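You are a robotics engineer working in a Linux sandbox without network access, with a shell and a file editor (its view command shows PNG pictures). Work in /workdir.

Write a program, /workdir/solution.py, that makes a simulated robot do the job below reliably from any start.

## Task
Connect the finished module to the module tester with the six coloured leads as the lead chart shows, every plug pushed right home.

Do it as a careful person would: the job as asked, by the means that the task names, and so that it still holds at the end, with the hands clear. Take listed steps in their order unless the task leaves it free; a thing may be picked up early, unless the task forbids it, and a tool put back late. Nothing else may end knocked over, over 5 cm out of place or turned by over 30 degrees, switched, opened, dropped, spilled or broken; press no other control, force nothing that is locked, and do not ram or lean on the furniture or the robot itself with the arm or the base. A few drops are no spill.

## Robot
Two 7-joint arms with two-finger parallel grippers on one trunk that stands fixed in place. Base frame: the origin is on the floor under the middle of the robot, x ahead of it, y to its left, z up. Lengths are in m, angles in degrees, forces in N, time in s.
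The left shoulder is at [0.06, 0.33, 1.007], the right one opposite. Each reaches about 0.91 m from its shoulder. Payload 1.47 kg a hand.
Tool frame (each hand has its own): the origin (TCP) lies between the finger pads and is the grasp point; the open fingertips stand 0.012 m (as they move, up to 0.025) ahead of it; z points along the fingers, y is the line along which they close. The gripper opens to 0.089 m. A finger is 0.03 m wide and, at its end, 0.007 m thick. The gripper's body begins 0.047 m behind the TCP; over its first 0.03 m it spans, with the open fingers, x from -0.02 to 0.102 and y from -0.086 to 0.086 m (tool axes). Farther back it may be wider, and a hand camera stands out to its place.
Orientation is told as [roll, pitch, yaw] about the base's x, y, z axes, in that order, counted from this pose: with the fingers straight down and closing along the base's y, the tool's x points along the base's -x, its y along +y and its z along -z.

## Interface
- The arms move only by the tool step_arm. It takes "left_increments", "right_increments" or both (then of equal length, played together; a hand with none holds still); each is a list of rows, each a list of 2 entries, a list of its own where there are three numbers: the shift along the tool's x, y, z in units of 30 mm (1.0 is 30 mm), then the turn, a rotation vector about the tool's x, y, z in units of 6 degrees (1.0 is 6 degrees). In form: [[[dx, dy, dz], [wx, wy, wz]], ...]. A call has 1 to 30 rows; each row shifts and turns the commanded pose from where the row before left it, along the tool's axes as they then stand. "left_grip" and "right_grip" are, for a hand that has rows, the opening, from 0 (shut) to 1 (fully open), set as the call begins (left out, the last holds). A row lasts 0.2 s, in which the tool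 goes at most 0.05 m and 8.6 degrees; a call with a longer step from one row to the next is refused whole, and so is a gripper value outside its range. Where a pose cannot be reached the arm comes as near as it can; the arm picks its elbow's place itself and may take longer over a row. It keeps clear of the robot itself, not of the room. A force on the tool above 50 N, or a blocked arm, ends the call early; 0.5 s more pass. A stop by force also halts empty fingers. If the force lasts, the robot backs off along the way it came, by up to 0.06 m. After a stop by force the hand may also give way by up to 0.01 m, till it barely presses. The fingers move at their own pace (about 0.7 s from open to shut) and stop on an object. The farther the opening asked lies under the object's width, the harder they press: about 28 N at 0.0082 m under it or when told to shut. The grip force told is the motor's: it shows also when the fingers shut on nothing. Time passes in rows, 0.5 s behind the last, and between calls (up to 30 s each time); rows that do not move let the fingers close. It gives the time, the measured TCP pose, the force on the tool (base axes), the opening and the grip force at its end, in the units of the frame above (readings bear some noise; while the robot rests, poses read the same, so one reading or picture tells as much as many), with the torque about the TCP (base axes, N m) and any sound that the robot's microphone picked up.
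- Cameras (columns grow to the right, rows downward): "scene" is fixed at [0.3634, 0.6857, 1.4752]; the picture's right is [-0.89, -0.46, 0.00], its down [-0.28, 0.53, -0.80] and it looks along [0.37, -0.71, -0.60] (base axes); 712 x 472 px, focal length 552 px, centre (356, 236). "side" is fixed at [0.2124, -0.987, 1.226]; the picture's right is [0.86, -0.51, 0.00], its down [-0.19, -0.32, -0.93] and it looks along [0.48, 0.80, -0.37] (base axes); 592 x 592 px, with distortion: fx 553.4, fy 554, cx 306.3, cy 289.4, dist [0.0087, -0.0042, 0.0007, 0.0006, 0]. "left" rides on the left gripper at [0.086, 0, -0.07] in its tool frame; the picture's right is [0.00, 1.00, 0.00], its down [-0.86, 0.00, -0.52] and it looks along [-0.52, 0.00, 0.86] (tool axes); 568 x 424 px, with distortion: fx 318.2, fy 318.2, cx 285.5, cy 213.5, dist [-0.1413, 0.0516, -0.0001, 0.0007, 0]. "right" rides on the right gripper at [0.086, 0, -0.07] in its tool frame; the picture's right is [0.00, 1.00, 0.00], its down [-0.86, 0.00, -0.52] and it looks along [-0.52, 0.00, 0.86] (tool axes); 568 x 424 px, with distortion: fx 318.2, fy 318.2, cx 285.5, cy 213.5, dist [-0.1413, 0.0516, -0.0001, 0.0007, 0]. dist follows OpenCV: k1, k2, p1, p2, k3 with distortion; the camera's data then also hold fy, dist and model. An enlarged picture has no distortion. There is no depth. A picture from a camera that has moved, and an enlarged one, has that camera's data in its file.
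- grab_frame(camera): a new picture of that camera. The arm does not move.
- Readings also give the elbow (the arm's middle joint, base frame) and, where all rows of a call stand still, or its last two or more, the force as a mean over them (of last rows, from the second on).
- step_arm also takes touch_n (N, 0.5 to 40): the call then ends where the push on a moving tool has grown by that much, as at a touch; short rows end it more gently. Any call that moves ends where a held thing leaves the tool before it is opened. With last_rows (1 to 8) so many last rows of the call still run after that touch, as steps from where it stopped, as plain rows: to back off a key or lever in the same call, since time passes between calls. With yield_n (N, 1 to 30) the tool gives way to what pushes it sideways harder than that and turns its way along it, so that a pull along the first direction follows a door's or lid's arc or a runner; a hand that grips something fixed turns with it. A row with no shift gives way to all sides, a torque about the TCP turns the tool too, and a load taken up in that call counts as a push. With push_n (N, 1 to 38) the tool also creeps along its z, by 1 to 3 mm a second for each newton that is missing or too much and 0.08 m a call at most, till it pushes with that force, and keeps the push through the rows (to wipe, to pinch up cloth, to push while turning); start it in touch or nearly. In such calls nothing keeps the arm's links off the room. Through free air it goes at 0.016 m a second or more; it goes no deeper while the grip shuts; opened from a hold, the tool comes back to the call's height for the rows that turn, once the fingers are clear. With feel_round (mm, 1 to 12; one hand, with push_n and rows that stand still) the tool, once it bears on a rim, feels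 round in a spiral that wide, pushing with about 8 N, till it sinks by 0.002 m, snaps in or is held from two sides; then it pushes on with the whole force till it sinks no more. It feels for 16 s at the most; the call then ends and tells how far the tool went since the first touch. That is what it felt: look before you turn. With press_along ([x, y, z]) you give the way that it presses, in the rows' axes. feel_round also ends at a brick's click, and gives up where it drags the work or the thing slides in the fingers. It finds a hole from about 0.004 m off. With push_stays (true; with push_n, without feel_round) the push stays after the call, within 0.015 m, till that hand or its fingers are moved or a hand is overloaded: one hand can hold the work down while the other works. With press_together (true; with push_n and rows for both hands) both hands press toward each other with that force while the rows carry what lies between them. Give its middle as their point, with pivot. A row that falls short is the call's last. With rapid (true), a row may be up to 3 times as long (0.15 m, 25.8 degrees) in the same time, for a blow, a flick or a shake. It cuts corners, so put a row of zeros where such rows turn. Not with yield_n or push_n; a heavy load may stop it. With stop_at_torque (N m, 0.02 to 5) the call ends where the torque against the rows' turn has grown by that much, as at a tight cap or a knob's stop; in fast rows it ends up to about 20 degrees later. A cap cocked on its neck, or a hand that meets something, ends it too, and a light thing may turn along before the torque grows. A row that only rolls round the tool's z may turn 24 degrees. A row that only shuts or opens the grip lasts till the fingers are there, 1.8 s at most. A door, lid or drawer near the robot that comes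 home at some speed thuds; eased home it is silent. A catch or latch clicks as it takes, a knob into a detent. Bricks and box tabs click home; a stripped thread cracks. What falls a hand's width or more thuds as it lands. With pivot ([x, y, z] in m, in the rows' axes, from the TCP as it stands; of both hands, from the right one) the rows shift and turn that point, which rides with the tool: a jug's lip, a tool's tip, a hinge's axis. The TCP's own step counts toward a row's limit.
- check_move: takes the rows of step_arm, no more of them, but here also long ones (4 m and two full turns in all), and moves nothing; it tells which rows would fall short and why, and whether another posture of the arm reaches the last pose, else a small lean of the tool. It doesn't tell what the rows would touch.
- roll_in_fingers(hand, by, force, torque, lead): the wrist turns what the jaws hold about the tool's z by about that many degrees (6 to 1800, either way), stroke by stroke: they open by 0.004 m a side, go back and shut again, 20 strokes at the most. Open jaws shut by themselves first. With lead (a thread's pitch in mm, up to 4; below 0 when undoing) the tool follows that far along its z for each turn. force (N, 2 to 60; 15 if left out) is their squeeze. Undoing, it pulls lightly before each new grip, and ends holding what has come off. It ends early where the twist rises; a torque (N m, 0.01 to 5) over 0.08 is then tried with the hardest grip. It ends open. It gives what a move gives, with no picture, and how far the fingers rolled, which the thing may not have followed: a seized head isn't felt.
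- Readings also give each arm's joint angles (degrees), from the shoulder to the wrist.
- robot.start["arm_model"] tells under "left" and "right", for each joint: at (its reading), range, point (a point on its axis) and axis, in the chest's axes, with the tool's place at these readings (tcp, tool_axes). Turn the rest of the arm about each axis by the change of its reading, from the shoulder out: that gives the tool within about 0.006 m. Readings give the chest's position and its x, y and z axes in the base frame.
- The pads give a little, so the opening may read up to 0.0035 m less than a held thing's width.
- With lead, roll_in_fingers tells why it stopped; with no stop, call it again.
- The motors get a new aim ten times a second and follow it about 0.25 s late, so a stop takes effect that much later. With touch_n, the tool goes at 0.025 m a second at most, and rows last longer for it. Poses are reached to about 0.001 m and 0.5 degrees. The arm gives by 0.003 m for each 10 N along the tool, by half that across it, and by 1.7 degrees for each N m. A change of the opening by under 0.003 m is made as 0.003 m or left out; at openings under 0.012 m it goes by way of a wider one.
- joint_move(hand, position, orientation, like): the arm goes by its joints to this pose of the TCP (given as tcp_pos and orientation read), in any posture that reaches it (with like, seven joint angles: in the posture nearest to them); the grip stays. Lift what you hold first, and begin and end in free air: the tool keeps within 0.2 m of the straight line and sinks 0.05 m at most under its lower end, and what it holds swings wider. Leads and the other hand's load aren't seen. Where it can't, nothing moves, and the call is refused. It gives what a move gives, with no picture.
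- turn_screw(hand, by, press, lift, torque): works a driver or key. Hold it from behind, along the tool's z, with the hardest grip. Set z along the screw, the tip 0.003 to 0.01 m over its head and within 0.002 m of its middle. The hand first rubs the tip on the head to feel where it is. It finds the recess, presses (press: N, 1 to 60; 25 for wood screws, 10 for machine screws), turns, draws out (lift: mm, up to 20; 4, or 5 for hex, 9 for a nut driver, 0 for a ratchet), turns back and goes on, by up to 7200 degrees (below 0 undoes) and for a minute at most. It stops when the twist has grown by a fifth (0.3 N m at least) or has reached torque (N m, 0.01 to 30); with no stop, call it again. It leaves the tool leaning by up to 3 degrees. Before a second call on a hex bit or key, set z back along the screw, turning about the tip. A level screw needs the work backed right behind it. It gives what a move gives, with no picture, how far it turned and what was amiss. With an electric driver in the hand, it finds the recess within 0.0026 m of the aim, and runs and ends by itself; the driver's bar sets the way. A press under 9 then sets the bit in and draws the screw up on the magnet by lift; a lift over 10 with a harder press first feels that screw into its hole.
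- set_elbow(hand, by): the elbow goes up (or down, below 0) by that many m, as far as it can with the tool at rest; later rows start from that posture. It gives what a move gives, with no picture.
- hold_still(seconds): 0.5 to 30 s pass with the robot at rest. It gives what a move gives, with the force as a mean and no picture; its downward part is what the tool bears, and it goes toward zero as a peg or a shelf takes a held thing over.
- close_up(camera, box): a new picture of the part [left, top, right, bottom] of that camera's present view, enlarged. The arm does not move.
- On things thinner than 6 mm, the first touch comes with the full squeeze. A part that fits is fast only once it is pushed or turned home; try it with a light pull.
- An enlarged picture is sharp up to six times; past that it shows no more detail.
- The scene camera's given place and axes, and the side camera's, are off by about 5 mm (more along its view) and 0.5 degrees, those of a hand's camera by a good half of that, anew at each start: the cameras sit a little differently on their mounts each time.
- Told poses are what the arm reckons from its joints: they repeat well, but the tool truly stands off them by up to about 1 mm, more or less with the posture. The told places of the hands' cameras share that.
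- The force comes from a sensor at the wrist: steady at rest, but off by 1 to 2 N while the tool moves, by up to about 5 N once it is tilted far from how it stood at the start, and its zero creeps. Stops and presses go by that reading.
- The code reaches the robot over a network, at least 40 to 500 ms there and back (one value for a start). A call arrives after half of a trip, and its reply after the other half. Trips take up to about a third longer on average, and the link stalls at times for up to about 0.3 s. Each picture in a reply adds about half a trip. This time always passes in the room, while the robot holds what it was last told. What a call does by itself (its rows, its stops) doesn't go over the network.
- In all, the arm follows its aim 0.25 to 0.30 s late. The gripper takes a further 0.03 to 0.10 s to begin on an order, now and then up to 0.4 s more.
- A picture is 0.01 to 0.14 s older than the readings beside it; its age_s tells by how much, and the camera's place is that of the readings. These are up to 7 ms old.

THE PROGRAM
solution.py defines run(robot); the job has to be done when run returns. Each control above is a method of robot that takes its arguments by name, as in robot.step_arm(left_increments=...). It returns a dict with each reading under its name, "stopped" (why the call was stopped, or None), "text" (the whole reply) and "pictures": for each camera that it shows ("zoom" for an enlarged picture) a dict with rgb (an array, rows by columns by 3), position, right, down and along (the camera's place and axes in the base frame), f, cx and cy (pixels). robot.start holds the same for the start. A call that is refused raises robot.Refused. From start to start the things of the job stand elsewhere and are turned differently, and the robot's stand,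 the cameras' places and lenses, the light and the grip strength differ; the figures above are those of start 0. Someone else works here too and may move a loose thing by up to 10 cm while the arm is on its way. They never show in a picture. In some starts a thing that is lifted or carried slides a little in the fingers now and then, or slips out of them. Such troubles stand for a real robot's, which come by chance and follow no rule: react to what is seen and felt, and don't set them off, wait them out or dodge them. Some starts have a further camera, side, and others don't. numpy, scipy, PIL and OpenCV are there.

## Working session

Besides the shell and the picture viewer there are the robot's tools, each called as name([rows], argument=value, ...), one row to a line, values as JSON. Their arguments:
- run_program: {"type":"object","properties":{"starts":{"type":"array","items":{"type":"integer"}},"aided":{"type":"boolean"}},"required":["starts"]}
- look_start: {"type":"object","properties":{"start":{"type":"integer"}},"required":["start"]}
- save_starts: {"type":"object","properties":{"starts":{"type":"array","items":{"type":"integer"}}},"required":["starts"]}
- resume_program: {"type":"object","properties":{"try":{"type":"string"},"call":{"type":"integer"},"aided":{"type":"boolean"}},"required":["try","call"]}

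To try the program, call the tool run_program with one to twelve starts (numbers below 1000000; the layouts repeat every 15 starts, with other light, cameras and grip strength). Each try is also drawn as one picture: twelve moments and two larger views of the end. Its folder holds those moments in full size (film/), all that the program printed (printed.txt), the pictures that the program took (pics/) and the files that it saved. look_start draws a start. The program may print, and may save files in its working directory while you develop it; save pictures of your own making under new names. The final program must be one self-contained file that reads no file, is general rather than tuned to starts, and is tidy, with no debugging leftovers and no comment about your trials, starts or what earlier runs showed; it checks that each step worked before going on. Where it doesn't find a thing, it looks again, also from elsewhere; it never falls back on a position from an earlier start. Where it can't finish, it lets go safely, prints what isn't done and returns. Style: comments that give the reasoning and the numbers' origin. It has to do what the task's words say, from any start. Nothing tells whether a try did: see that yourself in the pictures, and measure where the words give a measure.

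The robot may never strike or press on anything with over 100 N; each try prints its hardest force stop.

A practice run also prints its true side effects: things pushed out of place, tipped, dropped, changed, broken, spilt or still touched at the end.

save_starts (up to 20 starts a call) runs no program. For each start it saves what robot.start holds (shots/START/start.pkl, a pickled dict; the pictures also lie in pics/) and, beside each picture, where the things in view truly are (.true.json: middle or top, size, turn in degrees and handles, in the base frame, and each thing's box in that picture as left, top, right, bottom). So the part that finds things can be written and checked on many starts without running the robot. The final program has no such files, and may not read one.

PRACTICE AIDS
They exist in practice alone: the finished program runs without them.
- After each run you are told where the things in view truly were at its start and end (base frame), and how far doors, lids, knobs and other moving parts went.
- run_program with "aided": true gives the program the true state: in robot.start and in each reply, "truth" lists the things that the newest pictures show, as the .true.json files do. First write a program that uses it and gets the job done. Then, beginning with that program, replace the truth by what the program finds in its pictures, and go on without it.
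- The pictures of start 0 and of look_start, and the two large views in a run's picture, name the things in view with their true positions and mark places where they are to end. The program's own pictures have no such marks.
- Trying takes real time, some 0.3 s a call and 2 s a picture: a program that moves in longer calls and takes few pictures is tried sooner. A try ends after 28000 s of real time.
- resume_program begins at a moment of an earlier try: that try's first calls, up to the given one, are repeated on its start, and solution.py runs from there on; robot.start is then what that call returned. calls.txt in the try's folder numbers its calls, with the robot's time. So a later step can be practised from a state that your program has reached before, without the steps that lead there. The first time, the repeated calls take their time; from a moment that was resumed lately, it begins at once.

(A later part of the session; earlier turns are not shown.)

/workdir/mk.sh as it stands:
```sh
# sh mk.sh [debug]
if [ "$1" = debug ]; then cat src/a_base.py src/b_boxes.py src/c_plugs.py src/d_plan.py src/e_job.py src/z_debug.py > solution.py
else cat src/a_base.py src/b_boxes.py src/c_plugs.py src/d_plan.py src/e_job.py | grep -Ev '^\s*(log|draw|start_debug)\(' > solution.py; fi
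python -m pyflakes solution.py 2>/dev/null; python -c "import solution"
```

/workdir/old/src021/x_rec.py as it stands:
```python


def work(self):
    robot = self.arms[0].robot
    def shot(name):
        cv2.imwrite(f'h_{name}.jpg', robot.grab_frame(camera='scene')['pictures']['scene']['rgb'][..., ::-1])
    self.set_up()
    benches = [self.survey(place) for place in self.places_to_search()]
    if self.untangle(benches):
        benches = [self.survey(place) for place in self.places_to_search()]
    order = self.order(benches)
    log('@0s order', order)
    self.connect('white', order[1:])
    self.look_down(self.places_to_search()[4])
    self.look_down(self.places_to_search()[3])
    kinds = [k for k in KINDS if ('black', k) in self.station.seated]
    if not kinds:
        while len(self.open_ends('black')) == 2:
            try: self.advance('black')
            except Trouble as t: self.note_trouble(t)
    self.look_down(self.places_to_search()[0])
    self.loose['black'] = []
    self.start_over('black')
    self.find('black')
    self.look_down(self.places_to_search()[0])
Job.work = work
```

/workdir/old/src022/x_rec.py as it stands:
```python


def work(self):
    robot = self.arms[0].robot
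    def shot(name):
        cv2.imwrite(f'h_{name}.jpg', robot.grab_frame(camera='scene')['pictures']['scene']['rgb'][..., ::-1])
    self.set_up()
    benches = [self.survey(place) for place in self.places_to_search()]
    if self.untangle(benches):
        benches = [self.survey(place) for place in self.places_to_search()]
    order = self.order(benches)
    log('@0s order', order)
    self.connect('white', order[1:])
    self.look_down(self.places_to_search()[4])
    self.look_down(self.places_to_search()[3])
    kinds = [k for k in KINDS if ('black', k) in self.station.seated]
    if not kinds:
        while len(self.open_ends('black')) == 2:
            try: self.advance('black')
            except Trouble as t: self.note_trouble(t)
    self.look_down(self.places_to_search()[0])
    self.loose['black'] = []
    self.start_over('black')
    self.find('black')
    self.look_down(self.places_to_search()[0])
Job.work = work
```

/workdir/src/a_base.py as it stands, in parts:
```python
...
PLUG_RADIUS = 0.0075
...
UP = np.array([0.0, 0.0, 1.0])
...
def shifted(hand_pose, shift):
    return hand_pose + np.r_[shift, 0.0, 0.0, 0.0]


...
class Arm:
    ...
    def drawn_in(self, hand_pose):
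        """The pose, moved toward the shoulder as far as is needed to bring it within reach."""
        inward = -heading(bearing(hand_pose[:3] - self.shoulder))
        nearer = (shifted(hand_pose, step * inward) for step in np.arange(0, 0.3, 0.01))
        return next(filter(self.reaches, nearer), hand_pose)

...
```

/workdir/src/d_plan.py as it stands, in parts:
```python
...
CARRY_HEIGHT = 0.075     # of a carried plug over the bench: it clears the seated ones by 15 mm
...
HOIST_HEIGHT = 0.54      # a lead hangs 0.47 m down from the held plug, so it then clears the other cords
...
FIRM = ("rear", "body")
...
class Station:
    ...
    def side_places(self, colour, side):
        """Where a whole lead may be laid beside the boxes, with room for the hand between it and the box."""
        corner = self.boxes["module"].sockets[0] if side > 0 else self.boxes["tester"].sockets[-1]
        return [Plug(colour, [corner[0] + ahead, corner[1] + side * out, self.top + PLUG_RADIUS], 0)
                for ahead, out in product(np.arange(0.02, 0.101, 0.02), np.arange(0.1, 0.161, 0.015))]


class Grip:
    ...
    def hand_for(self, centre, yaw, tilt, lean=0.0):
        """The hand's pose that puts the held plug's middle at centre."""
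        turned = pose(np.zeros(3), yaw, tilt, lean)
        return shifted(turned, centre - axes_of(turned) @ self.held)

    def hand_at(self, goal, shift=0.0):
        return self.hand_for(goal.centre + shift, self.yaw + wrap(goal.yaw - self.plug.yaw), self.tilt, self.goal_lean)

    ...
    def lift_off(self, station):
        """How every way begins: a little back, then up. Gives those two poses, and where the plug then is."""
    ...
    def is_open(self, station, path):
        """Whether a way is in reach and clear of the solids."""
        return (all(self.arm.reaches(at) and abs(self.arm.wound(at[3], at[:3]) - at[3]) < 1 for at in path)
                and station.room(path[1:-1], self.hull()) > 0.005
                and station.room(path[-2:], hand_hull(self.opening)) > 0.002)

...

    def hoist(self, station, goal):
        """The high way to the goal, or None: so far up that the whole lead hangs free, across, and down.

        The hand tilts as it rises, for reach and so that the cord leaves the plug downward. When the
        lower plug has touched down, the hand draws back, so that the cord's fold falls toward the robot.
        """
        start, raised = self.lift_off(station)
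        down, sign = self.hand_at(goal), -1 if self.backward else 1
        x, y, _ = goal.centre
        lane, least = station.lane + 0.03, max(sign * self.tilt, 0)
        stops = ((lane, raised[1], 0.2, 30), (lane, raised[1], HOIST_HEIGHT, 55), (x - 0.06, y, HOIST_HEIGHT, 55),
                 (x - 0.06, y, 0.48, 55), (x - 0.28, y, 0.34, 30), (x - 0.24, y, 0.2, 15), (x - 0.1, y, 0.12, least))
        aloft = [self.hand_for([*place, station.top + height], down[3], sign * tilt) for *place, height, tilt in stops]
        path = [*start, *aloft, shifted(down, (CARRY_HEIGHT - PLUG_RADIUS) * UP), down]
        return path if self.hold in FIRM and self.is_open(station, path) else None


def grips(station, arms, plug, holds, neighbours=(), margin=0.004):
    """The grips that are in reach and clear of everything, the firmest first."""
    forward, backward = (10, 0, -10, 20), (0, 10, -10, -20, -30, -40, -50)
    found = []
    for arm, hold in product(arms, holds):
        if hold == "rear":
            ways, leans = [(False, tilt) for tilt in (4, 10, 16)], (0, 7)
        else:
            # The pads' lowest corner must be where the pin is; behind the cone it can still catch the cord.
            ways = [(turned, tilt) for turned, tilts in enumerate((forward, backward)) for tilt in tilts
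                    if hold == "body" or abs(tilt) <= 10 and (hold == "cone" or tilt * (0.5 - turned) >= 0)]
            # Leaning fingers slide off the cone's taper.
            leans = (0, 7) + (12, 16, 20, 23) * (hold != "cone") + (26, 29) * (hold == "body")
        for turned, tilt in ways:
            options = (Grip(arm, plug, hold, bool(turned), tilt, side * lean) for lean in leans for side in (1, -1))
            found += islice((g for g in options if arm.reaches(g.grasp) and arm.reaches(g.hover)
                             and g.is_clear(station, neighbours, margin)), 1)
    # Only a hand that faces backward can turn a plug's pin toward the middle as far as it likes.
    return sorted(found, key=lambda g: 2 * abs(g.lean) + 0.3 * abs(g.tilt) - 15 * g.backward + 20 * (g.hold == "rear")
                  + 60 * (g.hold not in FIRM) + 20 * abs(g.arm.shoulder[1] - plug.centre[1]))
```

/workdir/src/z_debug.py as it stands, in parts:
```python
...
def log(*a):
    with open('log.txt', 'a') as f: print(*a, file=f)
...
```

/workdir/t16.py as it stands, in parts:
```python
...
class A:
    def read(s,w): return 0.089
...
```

View /workdir/v/m.png

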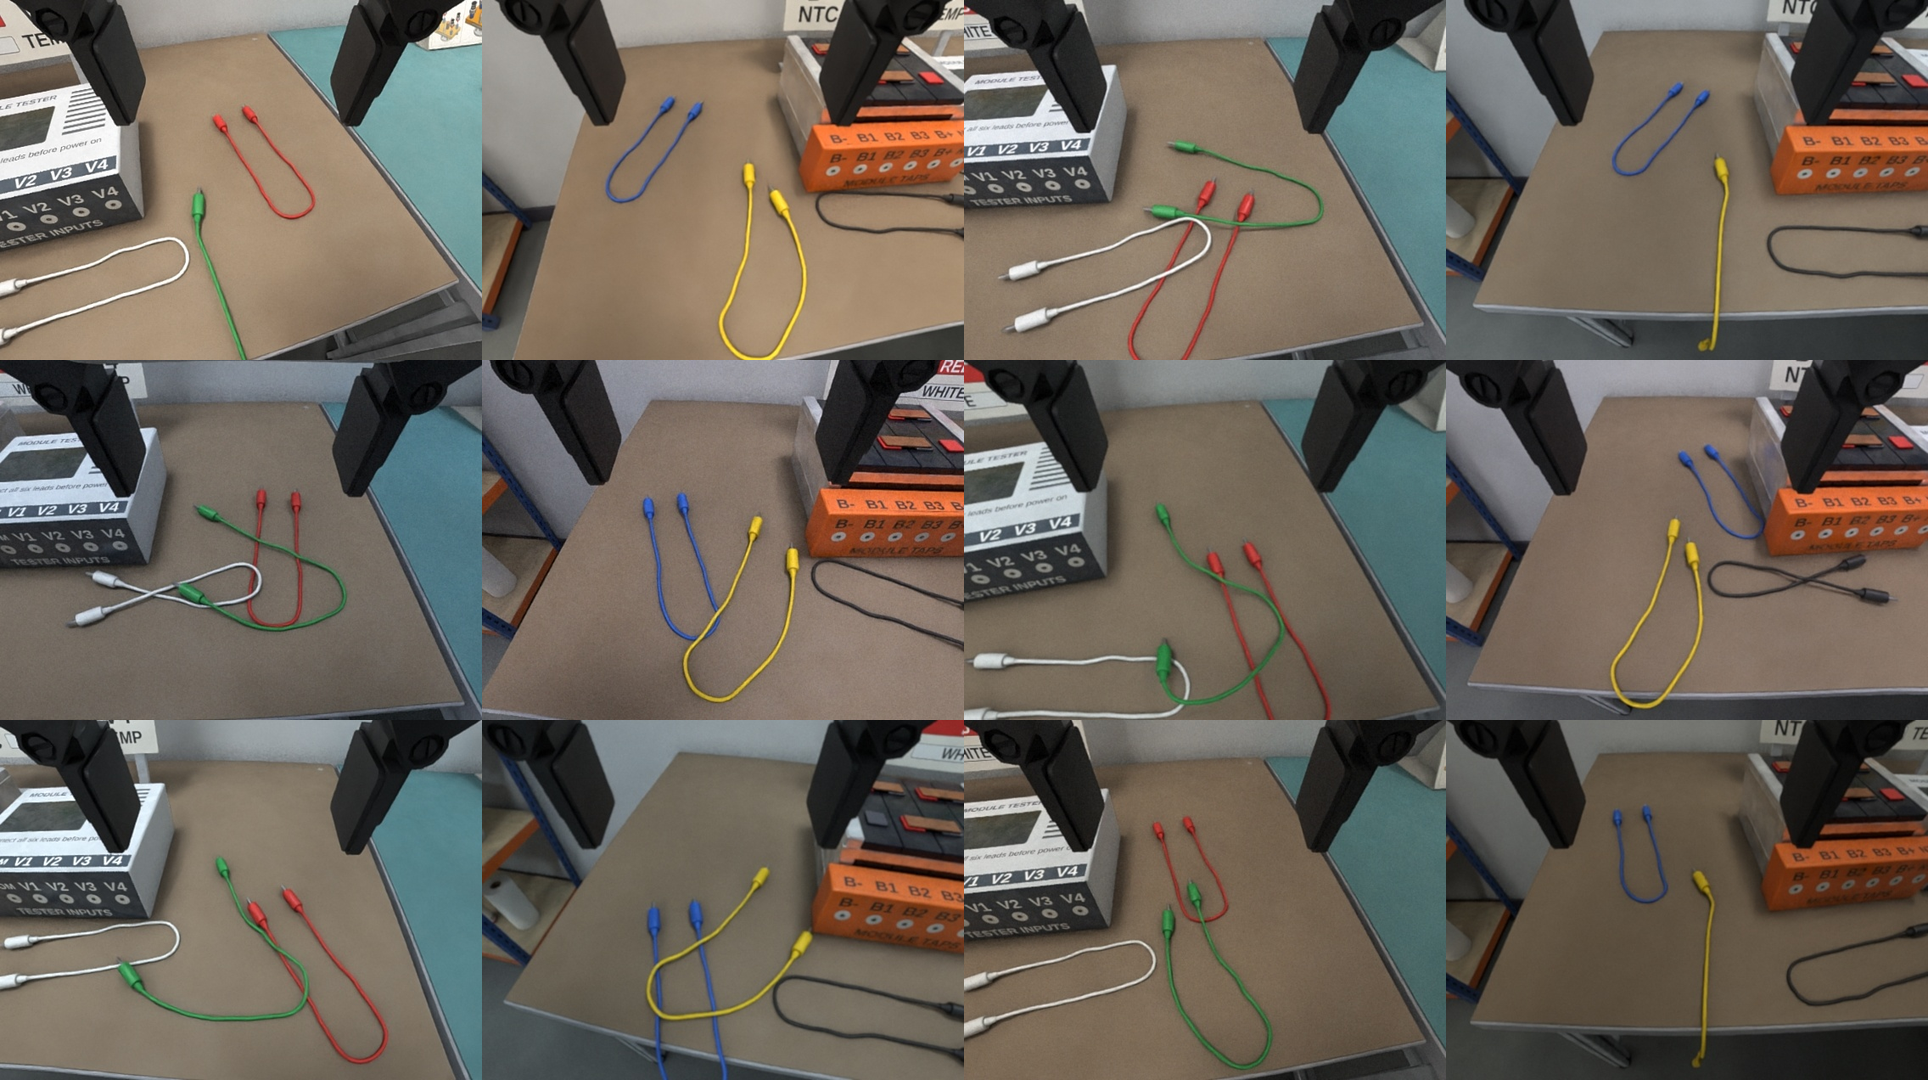

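```bash
cd /workdir && python - <<'E'
def sub(f,a,b):
    s=open(f).read(); assert s.count(a)==1,(f,a,s.count(a)); open(f,'w').write(s.replace(a,b))
D='src/d_plan.py'
s=open(D).read(); a=s.index('    def hoist(self, station, goal):'); b=s.index('def grips(')
s=s[:a]+'''    def hoist(self, station, goal):
        """The high way to the goal, or None: so far up that the whole lead hangs free, across, and down.

        The hand tilts as it rises, for reach and so that the cord leaves the plug downward. On the
        way down the cord folds at its bend, which pushes the lower plug 0.1 m to the side where it
        lay. So the hand is turned outward, and that push goes forward, away from the bench's edge.
        """
        start, raised = self.lift_off(station)
        down, sign = self.hand_at(goal), -1 if self.backward else 1
        (x, y, _), side, lane = goal.centre, self.arm.side, station.lane + 0.03
        stops = ((lane, raised[1], 0.2, 0, 30), (lane, raised[1], HOIST_HEIGHT, 0, 55),
                 (x - 0.08, y + 0.06 * side, HOIST_HEIGHT, 65, 55), (x - 0.08, y + 0.06 * side, 0.3, 65, 45),
                 (x - 0.02, y + 0.02 * side, 0.17, 25, max(25, sign * self.tilt)))
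        aloft = [self.arm.drawn_in(self.hand_for([*place, station.top + height], down[3] + side * turn, sign * tilt))
                 for *place, height, turn, tilt in stops]
        path = [*start, *aloft, shifted(down, (CARRY_HEIGHT - PLUG_RADIUS) * UP), down]
        log('  hoist', aloft[2]) if self.is_open(station, path) else 0
        return path if self.hold in FIRM and self.is_open(station, path) else None


'''+s[b:]
open(D,'w').write(s)
sub(D,'''[corner[0] + ahead, corner[1] + side * out,''','''[self.lane + ahead, corner[1] + side * out,''')
sub(D,'np.arange(0.02, 0.101, 0.02), np.arange(0.1, 0.161, 0.015))]','np.arange(0.18, 0.241, 0.02), np.arange(0.1, 0.161, 0.015))]')
E
sh mk.sh debug; rm -f log.txt; python t17.py | cut -c1-220; sort -u log.txt | awk 'NR%4==0' | head -20; rm log.txt
```

```text
0 black {} | white {'green': 258} | yellow [0.05 0.37] lbodyB-10/0->[0.09 0.33] x=0.77 | green [ 0.04 -0.34] rbodyB-10/0->[ 0.09 -0.33] x=0.77
1 black {} | white {} | yellow [0.1  0.39] lbodyB-10/0->[0.07 0.33] x=0.77 | green [ 0.14 -0.35] rbodyB-20/0->[ 0.11 -0.33] x=0.81
2 black {} | white {'green': 724, 'red': 96} | yellow [0.11 0.36] lbodyB-10/0->[0.06 0.33] x=0.74 | green [ 0.11 -0.34] rbodyB-10/0->[ 0.12 -0.36] x=0.80
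3 black {'yellow': 789} | white {} | yellow [0.08 0.35] lbodyB0/0->[0.09 0.34] x=0.75 | green [ 0.12 -0.34] rbodyB-10/0->[ 0.09 -0.33] x=0.75
4 black {} | white {} | yellow [0.12 0.38] lbodyB-10/0->[0.13 0.33] x=0.80 | green [ 0.15 -0.37] rbodyB-20/0->[ 0.13 -0.35] x=0.80
5 black {} | white {'green': 912, 'red': 337} | yellow [0.06 0.36] lbodyB-10/0->[0.07 0.32] x=0.78 | green [ 0.01 -0.38] rbodyB-20/0->[ 0.11 -0.34] x=0.82
6 black {} | white {} | yellow [0.05 0.38] lbodyB-10/0->[0.08 0.33] x=0.78 | green [ 0.11 -0.35] rbodyB-20/0->[ 0.12 -0.33] x=0.82
7 black {'yellow': 354} | white {'green': 637} | yellow [-0.    0.37] lbodyB0/0->[0.08 0.39] x=0.77 | green [ 0.09 -0.35] rbodyB-10/0->[ 0.12 -0.33] x=0.81
8 black {'yellow': 338} | white {} | yellow [0.03 0.34] lbodyB0/0->[0.09 0.33] x=0.76 | green [ 0.25 -0.34] rbodyB-50/0->[ 0.13 -0.33] x=0.80
9 black {} | white {'green': 805} | yellow [0.19 0.38] lbodyB-40/0->[0.07 0.32] x=0.75 | green [-0.02 -0.34] rbodyB0/0->[ 0.07 -0.37] x=0.75
10 black {} | white {} | yellow [0.19 0.35] lbodyB-30/0->[0.08 0.32] x=0.77 | green [ 0.14 -0.36] rbodyB-20/0->[ 0.12 -0.32] x=0.81
11 black {} | white {} | yellow [0.16 0.35] lbodyB-20/0->[0.12 0.33] x=0.80 | green [ 0.   -0.34] rbodyB-10/0->[ 0.08 -0.34] x=0.76
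12 black {} | white {} | yellow [-0.    0.37] lbodyB0/0->[0.08 0.33] x=0.76 | green [ 0.17 -0.37] rbodyB-30/0->[ 0.08 -0.33] x=0.76
13 black {'yellow': 17} | white {} | yellow [-0.02  0.36] lbodyB-10/0->[0.08 0.33] x=0.78 | green [ 0.08 -0.34] rbodyB-20/0->[ 0.12 -0.33] x=0.82
14 black {'yellow': 484} | white {} | yellow [0.11 0.36] lbodyB-10/0->[0.07 0.32] x=0.74 | green [ 0.21 -0.38] rbodyB-30/0->[ 0.07 -0.34] x=0.74
  hoist [   0.665   -0.409    1.291 -245.     -55.       0.   ]
  hoist [   0.686   -0.505    1.29  -245.     -55.       0.   ]
  hoist [   0.7     -0.408    1.291 -245.     -55.       0.   ]
  hoist [  0.637   0.25    1.29  245.    -55.      0.   ]
  hoist [  0.66    0.293   1.297 245.    -55.      0.   ]
  hoist [  0.678   0.337   1.289 245.    -55.      0.   ]
  hoist [  0.685   0.351   1.29  245.    -55.      0.   ]
@0s green [ 0.011 -0.376] -7 -> (array([ 0.11 , -0.339]), 0) right body back -20 0
@0s green [ 0.113 -0.342] -13 -> (array([ 0.123, -0.355]), 0) right body back -10 0
@0s green [ 0.143 -0.358] -15 -> (array([ 0.123, -0.323]), 0) right body back -20 0
@0s green [ 0.246 -0.342] 10 -> (array([ 0.127, -0.328]), 0) right body back -50 0
@0s yellow [-0.018  0.356] 28 -> (array([0.083, 0.332]), 0) left body back -10 0
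@0s yellow [0.059 0.362] -8 -> (array([0.07 , 0.324]), 0) left body back -10 0
@0s yellow [0.107 0.362] 10 -> (array([0.073, 0.324]), 0) left body back -10 0
@0s yellow [0.192 0.38 ] 33 -> (array([0.067, 0.323]), 0) left body back -40 0
```

```bash
cd /workdir && ls src && wc -l src/*.py && cat src/x_rec.py && cat mk.sh
```

```text
a_base.py
b_boxes.py
c_plugs.py
d_plan.py
e_job.py
t_survey.py
x_hoist.py
x_rec.py
z_debug.py
   254 src/a_base.py
   144 src/b_boxes.py
   298 src/c_plugs.py
   287 src/d_plan.py
   734 src/e_job.py
    20 src/t_survey.py
    30 src/x_hoist.py
    15 src/x_rec.py
    49 src/z_debug.py
  1831 total


def work(self):
    self.set_up()
    for place in self.places_to_search():
        self.survey(place)
    for colour, k in (('green', 4), ('yellow', 1)):
        plugs = sorted(self.find(colour), key=lambda plug: -self.station.clearance(plug.centre))
        try:
            log('hoisted', any(self.hoist(plug, kind) for plug, kind in zip(plugs, KINDS)))
        except Trouble as t:
            self.note_trouble(t)
        view, _ = self.look_down(self.places_to_search()[k])
        cv2.imwrite(f'h_{colour}.jpg', view.rgb.astype('u1')[::-1, ::-1, ::-1])
Job.work = work
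# sh mk.sh [debug]
if [ "$1" = debug ]; then cat src/a_base.py src/b_boxes.py src/c_plugs.py src/d_plan.py src/e_job.py src/z_debug.py > solution.py
else cat src/a_base.py src/b_boxes.py src/c_plugs.py src/d_plan.py src/e_job.py | grep -Ev '^\s*(log|draw|start_debug)\(' > solution.py; fi
python -m pyflakes solution.py 2>/dev/null; python -c "import solution"
```

```bash
cd /workdir && cat src/e_job.py
```

```text
# ---------------------------------------------------------------- the job

KINDS = ("module", "tester")
OTHER = {"module": "tester", "tester": "module"}
SLACK = 0.38             # two plugs of a lead may be so far apart without pulling the cord taut
TRAIL = 0.22             # a plug that is dragged by the cord trails at least so far behind the other
SNAG = 7                 # N: well over a dragged lead's pull, under the 9 that unseat a plug
FEEL = 10                # N: brings a pin two thirds of the way in, and does not twist the plug if the pin misses
PUSHES = (13, 17, 20)    # N: a plug snaps home at 12 to 16; from about 22 the tester slides
SIDE_STIFFNESS = 1500    # N/m of the outstretched arm across a push
OUT = 0.0015             # a plug that stands out more is not home; before it snaps it stands out 3 mm or more
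PATIENCE = 3600          # s: well over twice what the job takes, at some 20 moves of 70 s


class Job:
    def __init__(self, robot):
        self.arms = [Arm(robot, "left"), Arm(robot, "right")]
        self.station = None
        self.labels = {}                                     # kind of box -> the map of the labels on its top
        self.loose = {colour: [] for colour in CHART}        # the plugs on the bench, as last seen
        self.last_seen = {}                                  # colour -> where to look first for a lost plug
        self.doubted = []                                    # what passed for a plug from afar, but not from close by
        self.cords = None                                    # a map of the cords, from the last look down
        self.failures = Counter()                            # (end, hold, backward) -> failed tries since a move worked
        self.done = {}                                       # (colour, kind of box) seen right home -> the gap seen

    def clock(self):
        return max(arm.reply["clock"] for arm in self.arms)

    def tell(self, news):
        print(f"{self.clock():5.0f} s  {news}")

    def note_trouble(self, trouble):
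        self.tell(f"Looking again: {trouble}.")
        log('  TROUBLE', trouble)

    # ------------------------------------------------------------ getting about

    def route(self, arm, target):
        """An empty hand's way to a pose; large turns are made over the bench's front, where the wrist is free."""
        if np.linalg.norm((target - arm.aim)[:3]) < 0.04 and np.abs(target - arm.aim)[3:].max() < 15:
            return [target]
        start, over = (arm.drawn_in(shifted(at, max(self.station.top + TRAVEL_HEIGHT - at[2], 0) * UP))
                       for at in (arm.aim, target))
        if abs(target[3] - start[3]) < 40:
            return [start, over, target]
        front = [np.r_[min(at[0], self.station.lane + 0.05), at[1:]] for at in (start, over)]
        return [start, *front, over, target]

    def park(self, arm):
        """Out of the other arm's way, and back into the known posture, from which the arm drifts as it works."""
        for nudge in ((0, 0, 0), (-0.04, 0, 0.04), (0, 0.06 * arm.side, 0.04), (-0.06, 0.06 * arm.side, 0.06)):
            if arm.parked:
                return
            if any(nudge):
                arm.go(shifted(arm.aim, nudge))
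            arm.go(*self.route(arm, arm.park_pose))
            # A move by the joints may sink by 50 mm, so it has to begin well over the boxes.
            if arm.aim[2] > self.station.top + TRAVEL_HEIGHT + 0.02:
                with suppress(Trouble):
                    arm.reset_posture()
            log('  NOTE park', nudge, arm.aim, arm.read('joint angles'), arm.reply['stopped']) if not arm.parked else 0
        if not arm.parked:
            raise Trouble(f"the {arm.name} arm cannot be parked")

    def give_room(self, arm=None):
        for other in self.arms:
            if other is not arm:
                self.park(other)

    def go_to(self, arm, target, opening):
        """Bring an empty hand to a pose; if its posture does not allow that, once more from the known one."""
        self.give_room(arm)
        if not arm.go(*self.route(arm, target), opening=opening, settle=2):
            log('  NOTE go_to', arm.aim, target, arm.read('joint angles'), arm.reply['stopped'])
            self.park(arm)
            arm.must_go(*self.route(arm, target), opening=opening, settle=2)

    # ------------------------------------------------------------ looking

    def over_box(self, arm, box):
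        """A pose from which the labels on the box's top are seen in the middle of the picture."""
        return arm.drawn_in(pose(box.middle - 0.04 * box.inward + 0.15 * UP, box.yaw, 12))

    def set_up(self):
        for arm in self.arms:
            arm.reset_posture()
        boxes = []
        for arm, kind in zip(self.arms, KINDS):
            box = measure_box(arm, kind)
            boxes.append(box)
            # Most of what lies right before a box is bare bench.
            back, across = np.meshgrid(np.arange(0.02, 0.12, 0.004), np.arange(-0.1, 0.1, 0.004))
            arm.must_go(pose(box.middle - 0.12 * box.inward + 0.16 * UP, box.yaw, 0), settle=1)
            view = arm.look()
            patch = box.middle - back[..., None] * box.inward + across[..., None] * box.left - SOCKET_HEIGHT * UP
            arm.bench_tint = np.median(tint_and_light(view.sample(view.project(patch)))[0], axis=(0, 1))
            arm.must_go(self.over_box(arm, box), settle=3)
            self.labels[kind] = lid_map(arm.look(), box)
            arm.must_go(arm.park_pose)
            arm.reset_posture()
        self.station = Station(*boxes)

    def check_box(self, kind):
        """See whether a box has slid, as the light tester does at a hard push or pull. Tells whether it has."""
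        arm, box = self.arms[KINDS.index(kind)], self.station.boxes[kind]
        self.park(arm)                       # the same posture as at first has the same errors
        self.go_to(arm, self.over_box(arm, box), WIDE_OPEN)
        found = follow_box(arm.look(), box, self.labels[kind])
        log('  NOTE box', kind, (found.middle - box.middle) * 1000, round(found.yaw - box.yaw, 2))
        if np.linalg.norm(found.sockets - box.sockets, axis=1).max() < 0.001:
            return False
        self.tell(f"The {kind} has slid by {1000 * np.linalg.norm(found.middle - box.middle):.0f} mm.")
        self.station.boxes[kind] = found
        return True

    def bench_map(self, arm, view, middle, half_size, height=PLUG_RADIUS):
        middle = np.array([*middle[:2], self.station.top + height])
        return BenchMap(view, self.station.hidden(view, arm), middle, half_size)

    def look_down(self, place, turn=0):
        """Look down on a part of the bench, and note the cords there. Gives the view and its map."""
        # The arm on that side does it, but near the middle one that is already out will do.
        arm = min(self.arms, key=lambda arm: abs(place[1] - arm.shoulder[1]) + 0.25 * arm.parked)
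        yaw = bearing(place - arm.shoulder) + turn * arm.side
        x, y, _ = place - 0.08 * heading(yaw)
        self.go_to(arm, arm.drawn_in(pose([x, y, self.station.top + 0.24], yaw, 8)), WIDE_OPEN)
        view = arm.look()
        self.cords = self.bench_map(arm, view, place, 0.2, 0.025)      # near the boxes they hang about so high
        return view, self.bench_map(arm, view, place, 0.2)

    def survey(self, place, turn=0):
        """Note the loose plugs on a part of the bench."""
        view, bench = self.look_down(place, turn)
        for colour in filter(self.open_ends, CHART):
            seen = [p for p in self.loose[colour] if not bench.shows(p, 0.01)]       # at the rim it might be missed
            for score, rough in bench.plugs(colour):
                plug, quality = fit_plug([view], rough, (0.006, 0.004, 0.0005, 12, 2))
                plug.trust = score + quality / 2 - 0.4 * any(plug.is_near(p, 0.015) for p in self.doubted)
                log('  seen', colour, plug.centre, round(plug.yaw), round(score, 2), round(quality, 2), true(plug))
                if plug.trust > 1.1 and bench.shows(plug) and self.station.clearance(plug.centre) > 0.004:
                    seen = [p for p in seen if not plug.is_near(p, 0.014)] + [plug]
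            self.loose[colour] = sorted(seen, key=lambda p: -p.trust - 0.3 * p.fresh)[:len(self.open_ends(colour))]
        return bench

    def places_to_search(self):
        """Views that between them cover the bench before and beside the boxes."""
        module, tester = self.station.boxes.values()
        return [box.middle + inward * box.inward + side * across * box.left
                for box, side in ((module, 1), (tester, -1))
                for inward, across in ((-0.09, -0.03), (-0.03, 0.24), (0.17, 0.24))]

    def find(self, colour):
        """The lead's loose plugs; if some are missing, look where they should be, then all over, from two sides."""
        near = self.last_seen.get(colour, self.station.gap)
        places = [near] + sorted(self.places_to_search(), key=lambda place: np.linalg.norm(place - near))
        for turn, place in product((0, 50), places):
            if len(self.loose[colour]) >= len(self.open_ends(colour)):
                break
            self.survey(place, turn)
        return self.loose[colour]

    def look_closely(self, grip):
        """From two sides, which shows how high it lies and how it is tilted: the plug as it lies now, or None."""
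        arm, expected = grip.arm, grip.plug
        side = grip.side_view(self.station)
        views = []
        if side is not None and arm.can_follow([*self.route(arm, side), grip.hover]):
            self.go_to(arm, side, LOOK_OPENING)
            views.append(arm.look_at(expected.centre, 0.06))
            arm.must_go(grip.hover, settle=2)
        else:
            self.go_to(arm, grip.hover, LOOK_OPENING)
        views.append(arm.look_at(expected.centre, 0.06))
        bench = self.bench_map(arm, views[-1], expected.centre, 0.06)
        plug, quality = place_plug(views, expected, [p for _, p in bench.plugs(expected.colour)])
        log('  hover', len(views), 'q', round(quality, 2), 'moved', (plug.centre - expected.centre) @ expected.axes * 1000, round(wrap(plug.yaw - expected.yaw)), 'rise', round(plug.rise, 1), 'z', round((plug.centre[2] - self.station.top) * 1000, 1), true(plug))
        draw(views, plug, 'hover', expected, [p for _, p in bench.plugs(expected.colour)])
        return plug if quality > 0.5 and filling(views[-1], plug) > 0.35 else None

    def check_hold(self, grip):
        """Measure how the plug now sits in the fingers, and correct the grip by it."""
        arm = grip.arm
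        centre = arm.aim[:3] + axes_of(arm.aim) @ grip.held
        expected = Plug(grip.plug.colour, centre, arm.aim[3], arm.aim[4] - grip.tilt)
        view = arm.look_at(expected.centre, 0.04)
        plug, quality = place_held_plug(view, expected)
        slid = (plug.centre - expected.centre) @ expected.axes
        log('  in hand', slid * 1000, 'rise', round(plug.rise - expected.rise, 1), 'yaw', round(plug.yaw - expected.yaw, 1), 'q', round(quality, 2), arm.read('width'), true(plug))
        draw([view], plug, 'hand', expected)
        if quality < 0.6 or slid[0] < -0.004 or abs(plug.rise - expected.rise) > 10:
            raise Trouble(f"the {plug.colour} plug sits badly in the fingers")
        grip.note(plug)

    def check_socket(self, arm, colour, kind):
        """Find the socket's hole between the fingers, and give the plug's home as this posture of the arm has it."""
        box, home = self.station.boxes[kind], self.station.home(colour, kind)
        socket = home.centre + BODY_HALF * home.along
        view = arm.look_at(socket, 0.04)
        rays = find_rings(view, socket, box.left, 0.018, 0.016, 0.0003, reach=0.006, least=0.75) - view.at
        offsets = view.at + rays * (socket[2] - view.at[2]) / rays[:, 2:] - socket
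        draw([view], home, 'socket', home)
        log('  socket', offsets @ home.axes * 1000)
        if len(offsets) != 1:
            return home
        if np.linalg.norm(offsets[0]) > 0.004:               # more than the arm errs: the box has slid
            self.station.boxes[kind] = Box(kind, box.middle + offsets[0], box.yaw)
            return self.station.home(colour, kind)
        return home.moved(np.array([0, offsets[0] @ box.left, 0, 0, 0]))

    def gap_at(self, arm, home):
        """How far a plug stands out from home; None if it is not in its socket.

        The hand is turned aside, so that its camera looks down nearly along the box's front.
        """
        target = arm.drawn_in(pose(home.centre + 0.12 * UP, home.yaw + 60 * arm.side, 0))
        if np.linalg.norm((target - arm.aim)[:3]) < 0.1 and arm.aim[2] > target[2] - 0.01:
            arm.must_go(target, opening=LOOK_OPENING, settle=2)
        else:
            self.go_to(arm, target, LOOK_OPENING)
        view = arm.look_at(home.centre, 0.05)
        plug = slide_plug(view, home, np.arange(-0.016, 0.004, 0.0004), np.linspace(-0.003, 0.003, 13))
        plug, quality = fit_plug([view], plug, (0.001, 0.001, 0.0005, 1.5, 1.5), rough=False)
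        gap = (home.centre - plug.centre) @ home.along
        log('  seat', home.colour, 'gap', round(gap * 1000, 2), 'q', round(quality, 2), 'fill', round(filling(view, plug), 2), true(plug))
        draw([view], plug, 'seat', home)
        return gap if quality > 0.45 and filling(view, plug) > 0.3 else None

    # ------------------------------------------------------------ handling

    def neighbours(self, plug):
        return [other for other in chain(*self.loose.values()) if other is not plug]

    def take(self, grip):
        """From the hover: go down until the fingertips are past the plug's axis or meet the bench, and grip."""
        arm = grip.arm
        arm.must_go(grip.hover, opening=grip.opening)
        near = shifted(grip.grasp, -0.004 * grip.down)
        # A cord that hangs in the way gives at a few newtons more.
        if arm.go(near, step=0.005, touch_n=3) or ((near - arm.aim)[:3] @ grip.down > 0.003
                                                    and arm.go(near, step=0.003, touch_n=3)):
            arm.go(shifted(grip.grasp, 0.001 * grip.down), step=0.001, touch_n=2)
        short = (grip.grasp - arm.aim)[:3] @ grip.down
        arm.go(shifted(arm.aim, -0.0005 * grip.down))
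        # The pads give a little; a cord caught with the plug would add 4 mm. Beside the cone the cord itself will do.
        least = grip.thickness - 0.003 if grip.hold in FIRM else 0.002
        if short < 0.0065 and least < arm.grip(0.0) < grip.thickness + 0.0015:
            log('  took: short', round(short * 1000, 1), arm.read('width'))
            grip.note(grip.plug)
            return
        log('  missed: short', round(short * 1000, 1), arm.read('width'))
        arm.grip(grip.opening + 0.003)
        arm.go(grip.hover)
        raise Trouble(f"the {grip.plug.colour} plug was not gripped cleanly")

    def pick_up(self, grip, goal, way):
< truncated lines 259-447 >
...grip, kind)
            else:
                self.carry(grip, *grip.path[:-1])
                grip.down = -UP
                self.lay_down(grip, grip.path[-1])
                goal.fresh = False
                self.loose[colour].append(goal)
                self.last_seen[colour] = goal.centre
        except Trouble:
            if (colour, kind) not in self.station.seated:
                self.put_back(grip)
            raise
        if kind:
            self.make_sure(arm, colour, kind)
        self.failures.clear()
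        self.park(arm)
        return True

    # ------------------------------------------------------------ what to do next

    def open_ends(self, colour):
        return [kind for kind in KINDS if (colour, kind) not in self.station.seated]

    def ends(self, colour):
        """Which loose plug goes to which box: the left one to the module, so that the cord gets no loop."""
        plugs, kinds = list(self.find(colour)), self.open_ends(colour)
        if len(plugs) < len(kinds):
            raise Stuck(f"a plug of the {colour} lead was not found")
        if len(plugs) == 2:
            a, b = plugs
            side_by_side = a.is_near(b, 0.1) and a.along @ b.along > 0.7
            plugs.sort(key=lambda p: -p.centre @ (a.axes[:, 1] if side_by_side else heading(90)))
        return dict(zip(kinds, plugs))

    def free_places(self, plug, partner, cost, look_near=None):
        """Resting places, the best first: with room from the other cords, and at a y that costs little.

        The cost is told as the room (m) that it is worth. Up to 30 mm count; nearer to the boxes than
        70 mm, a plug that swings round gets hard to take.
        """
        if look_near is not None:
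            self.look_down(np.array([self.station.lane, look_near, self.station.top]))
        room, given = self.cords.room_for(plug.colour), []

        def worth(place):
            # A cord right under the tail would tip the plug; the farther back it crosses, the less it does.
            stretches = (-0.021, BODY_HALF, 0), (-0.04, -0.021, 0.004), (-0.06, -0.04, 0.014)
            free = min(self.cords.least_along(room, place, first, last) + more for first, last, more in stretches)
            hemmed = max(0.07 - self.station.clearance(place.centre), 0)
            return min(free, 0.03) - 0.15 * hemmed - cost(place.centre[1])

        places = [place for place in self.station.resting_places(plug.colour, partner) if cost(place.centre[1]) < np.inf
                  and not any(place.is_near(other, 0.045) for other in self.neighbours(plug))]
        for place in sorted(places, key=worth, reverse=True):
            if not any(place.is_near(other, 0.009) for other in given):
                given.append(place)
                yield place

    def is_handy(self, place, home):
        """Whether a plug that lay there could be taken and put into its socket."""
        return any(grip.carry(self.station, home) for grip in grips(self.station, self.arms, place, ["rear"]))

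    def clear_the_way(self, colour, later):
        """Move later leads' plugs out from where this lead's cord will lie. Tells whether it moved one."""
        left, right = (self.station.home(colour, kind).centre for kind in KINDS)
        for other in later:
            centres = [plug.centre for plug in self.loose[other]]
            in_the_way = any(right[1] - 0.045 < y < left[1] + 0.045 and x < left[0] for x, y, _ in centres)
            if len(self.open_ends(colour)) < 2 or not in_the_way:
                continue
            ends, homes = self.ends(other), {kind: self.station.home(other, kind) for kind in KINDS}
            side = np.sign(np.mean([p.centre[1] for p in ends.values()]) - (left[1] + right[1]) / 2)
            edge = left[1] + 0.07 if side > 0 else right[1] - 0.07
            # The end that belongs on that side goes first: into its socket, or at least before it.
            for kind, plug in sorted(ends.items(), key=lambda end: side * KINDS.index(end[0])):
                if side * (homes[kind].centre[1] - edge) > 0 and self.move(plug, kind):
                    return True
                wanted = side * max(side * homes[kind].centre[1] - 0.04, side * edge + 0.015)
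                places = self.free_places(plug, ends.get(OTHER[kind], homes[OTHER[kind]]).centre, look_near=wanted,
                                          cost=lambda y: 0.3 * abs(y - wanted) if side * (y - edge) > 0 else np.inf)
                if side * (wanted - plug.centre[1]) > 0.04 and self.move(plug, kind, places):
                    return True
        return False

    def hand_over(self, kind, ends, homes):
        """The lead lies off to one side: bring this end to the middle, where both arms reach.

        It has to lie well inside the other end's socket. The other plug trails after it, and must
        not be drawn under the plugs that are seated on that side.
        """
        side = 1 if kind == "tester" else -1
        plug, partner = ends[kind], ends[OTHER[kind]].centre
        seated = [self.station.home(*end) for end in self.station.seated] or [homes[kind]]
        outermost = max(side * home.centre[1] for home in seated)

        def cost(y):
            if side * (homes[OTHER[kind]].centre[1] - y) < 0.03:
                return np.inf
            return 0.05 * abs(y) + 0.2 * max(outermost + 0.06 - TRAIL - side * y, 0)

        places = self.free_places(plug, partner, cost, self.station.gap[1] + 0.04 * side)
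        handy = (place for place in islice(places, 30) if self.is_handy(place, homes[kind]))
        return self.move(plug, kind, handy) or self.move(plug, kind, self.free_places(plug, partner, cost))

    def lay_handy(self, kind, ends, homes):
        """Lay a plug where it can be taken for its socket: on its own side of the other end, in the cord's reach."""
        side = 1 if kind == "module" else -1
        plug, home, partner = ends[kind], homes[kind], ends.get(OTHER[kind], homes[OTHER[kind]]).centre
        middle = (plug.centre[1] + home.centre[1]) / 2

        def cost(y):
            return 0.05 * abs(y - middle) if 0.03 < side * (y - partner[1]) < SLACK - 0.07 else np.inf

        return self.move(plug, kind, (place for place in self.free_places(plug, partner, cost, middle)
                                      if not place.is_near(plug, 0.01) and self.is_handy(place, home)))

    def hoist(self, plug, end):
        """Lift a lead by this plug until it hangs free, which draws it out from among the others, and
        lay it beside the boxes. Tells whether there was a way."""
        places = self.station.side_places(plug.colour, np.sign(plug.centre[1] - self.station.gap[1]))
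        self.look_down(np.mean([place.centre for place in places], axis=0) - (0.07, 0, 0))
        room = self.cords.room_for(plug.colour)

        def worth(place):
            """The room along the lead as it will lie; it counts most near the plugs."""
            return sum(min(self.cords.least_along(room, place, -back, 0.04 - back), 0.06 - 0.2 * back)
                       for back in (0, 0, 0.04, 0.08, 0.12, 0.16, 0.2))

        self.tell(f"Lifting the {plug.colour} lead clear of the others.")
        plug.fresh = True                    # the close look will tell
        moved = self.move(plug, end, iter(sorted(places, key=worth, reverse=True)), Grip.hoist)
        if moved:
            self.loose[plug.colour] = []
        return moved

    def start_over(self, colour):
        """When a plug is caught out of reach or sight: hoist the lead by the other, from its socket if need be."""
        if any(self.hoist(plug, self.open_ends(colour)[0]) for plug in list(self.loose[colour])):
            return
        for arm, kind in zip(self.arms, KINDS):
            if (colour, kind) in self.station.seated:
                self.station.seated.remove((colour, kind))
                self.done.pop((colour, kind), None)
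                self.loose[colour] = [self.station.home(colour, kind)]
                with suppress(Trouble):
                    if self.hoist(self.loose[colour][0], kind):
                        return
                self.loose[colour] = []
                self.make_sure(arm, colour, kind)

    def advance(self, colour):
        """Make one move toward connecting a lead."""
        ends, homes = self.ends(colour), {kind: self.station.home(colour, kind) for kind in KINDS}

        def span(kind):
            """How far the other loose plug would lie from this end's socket, on its own side."""
            if OTHER[kind] not in ends:
                return 0.1
            side = 1 if kind == "tester" else -1
            away = ends[OTHER[kind]].centre - homes[kind].centre
            return np.linalg.norm(away) if side * away[1] > 0.015 else np.inf

        # First an end that does not drag the other about; then the one nearer the robot, else the
        # other's cord would be laid across it.
        ready = sorted((kind for kind in ends if span(kind) < SLACK),
                       key=lambda kind: (span(kind) > TRAIL + 0.03, ends[kind].centre[0]))
        for kind in ready:
            if self.move(ends[kind], kind) or self.lay_handy(kind, ends, homes):
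                return
        if not ready:
            for kind in sorted(ends, key=lambda kind: -abs(ends[kind].centre[1] - homes[kind].centre[1])):
                if self.hand_over(kind, ends, homes):
                    return
        # A plug that cannot be taken where it lies may come free when the other end is drawn to its socket.
        if not any(self.move(ends[kind], kind) for kind in ends if kind not in ready):
            raise Stuck(f"no plug of the {colour} lead can be taken")

    def connect(self, colour, later):
        """Work on one lead until both its plugs are in, or nothing helps."""
        self.failures.clear()
        stuck = 0
        for step in range(30):
            if not self.open_ends(colour) or stuck == 4 or self.clock() > PATIENCE:
                return
            try:
                if any(arm.strained for arm in self.arms):
                    for arm, kind in zip(self.arms, KINDS):
                        arm.strained = False
                        self.check_box(kind)
                if step >= 12 or not self.clear_the_way(colour, later):
                    self.advance(colour)
            except Trouble as trouble:
                self.note_trouble(trouble)
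                if isinstance(trouble, Stuck):
                    stuck += 1
                    self.failures.clear()
                    if stuck == 2:
                        with suppress(Trouble):
                            self.start_over(colour)
                    self.loose[colour] = []

    def untangle(self, benches):
        """A lead beside a box may be woven into one before it, and would be drawn along with it; once
        hoisted, it merely lies on top. Tells whether there was such a lead."""
        woven = []
        for front in sorted(set(CHART) - set(TINTS)):
            if len(self.find(front)) == 2:
                areas = {c: max(bench.crosses(c, self.loose[front]) for bench in benches) for c in TINTS}
                log('  crossing', front, areas)
                woven += [max(areas, key=areas.get)] * (max(areas.values()) > 40)      # 10 mm of cord
        for colour in woven:
            for _ in range(3):
                try:
                    plugs = sorted(self.find(colour), key=lambda plug: -self.station.clearance(plug.centre))
                    any(self.hoist(plug, kind) for plug, kind in zip(plugs, KINDS))
                    break
                except Trouble as trouble:
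                    self.note_trouble(trouble)
        return bool(woven)

    def order(self, benches):
        """The leads before the boxes first, from the middle outward; of two that cross, the upper one first."""
        overlaps = Counter({pair: sum(bench.lies_over(*pair) for bench in benches) for pair in permutations(TINTS, 2)})
        waiting = sorted(CHART, key=lambda colour: np.mean(
            [abs(p.centre[1] - self.station.gap[1]) for p in self.loose[colour]] or [1.0]))
        # The lead with the shortest span ends up inside the other cords' arcs, so it must precede them.
        spans = {c: np.linalg.norm(np.subtract(*[self.station.home(c, kind).centre for kind in KINDS])) for c in CHART}
        order = [min(spans, key=spans.get)]
        waiting.remove(order[0])
        order.append(waiting.pop(0))
        # The clearest place to hand a plug over lies before the module's innermost free socket, so
        # that socket's lead comes last. The tester's side goes first, while its front is still empty.
        last = min(waiting, key=lambda colour: self.station.home(colour, "module").centre[1])
        waiting.sort(key=lambda c: (c == last, any(p.centre[1] > self.station.gap[1] for p in self.loose[c])))
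        while waiting:
            free = [c for c in waiting if all(overlaps[o, c] <= overlaps[c, o] + 3 for o in waiting)]
            order.append((free or waiting)[0])
            waiting.remove(order[-1])
        return order

    def inspect(self):
        """Go along the sockets once more: later work may have pulled at a cord."""
        for arm, kind in zip(self.arms, KINDS):
            with suppress(Trouble):
                self.check_box(kind)
            for colour in sorted(CHART, key=lambda colour: self.station.home(colour, kind).centre[1]):
                try:
                    self.make_sure(arm, colour, kind)
                except Trouble as trouble:
                    self.note_trouble(trouble)

    def work(self):
        try:
            self.set_up()
        except Trouble as trouble:
            self.note_trouble(trouble)
            self.set_up()
        benches = [self.survey(place) for place in self.places_to_search()]
        if self.untangle(benches):
            benches = [self.survey(place) for place in self.places_to_search()]
        order = self.order(benches)
        log('@0s order', order)
        for _ in range(3):
            for place, colour in enumerate(order):
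                self.connect(colour, order[place + 1:])
            log('@0s inspect')
            self.inspect()
            if len(self.done) == 2 * len(CHART) or self.clock() > PATIENCE:
                return


def run(robot):
    job = Job(robot)
    start_debug(robot)
    try:
        job.work()
    except Trouble as trouble:
        job.tell(f"Giving up: {trouble}.")
    for arm in job.arms:
        with suppress(Trouble):
            if job.station:
                job.park(arm)
    missing = [f"{colour} in {CHART[colour][KINDS.index(kind)]}" for colour, kind in product(CHART, KINDS)
               if (colour, kind) not in job.done]
    if missing:
        job.tell(f"Not done: {', '.join(missing)}.")
    else:
        job.tell(f"All twelve plugs were seen right home; the widest gap is {1000 * max(job.done.values()):.1f} mm.")
```

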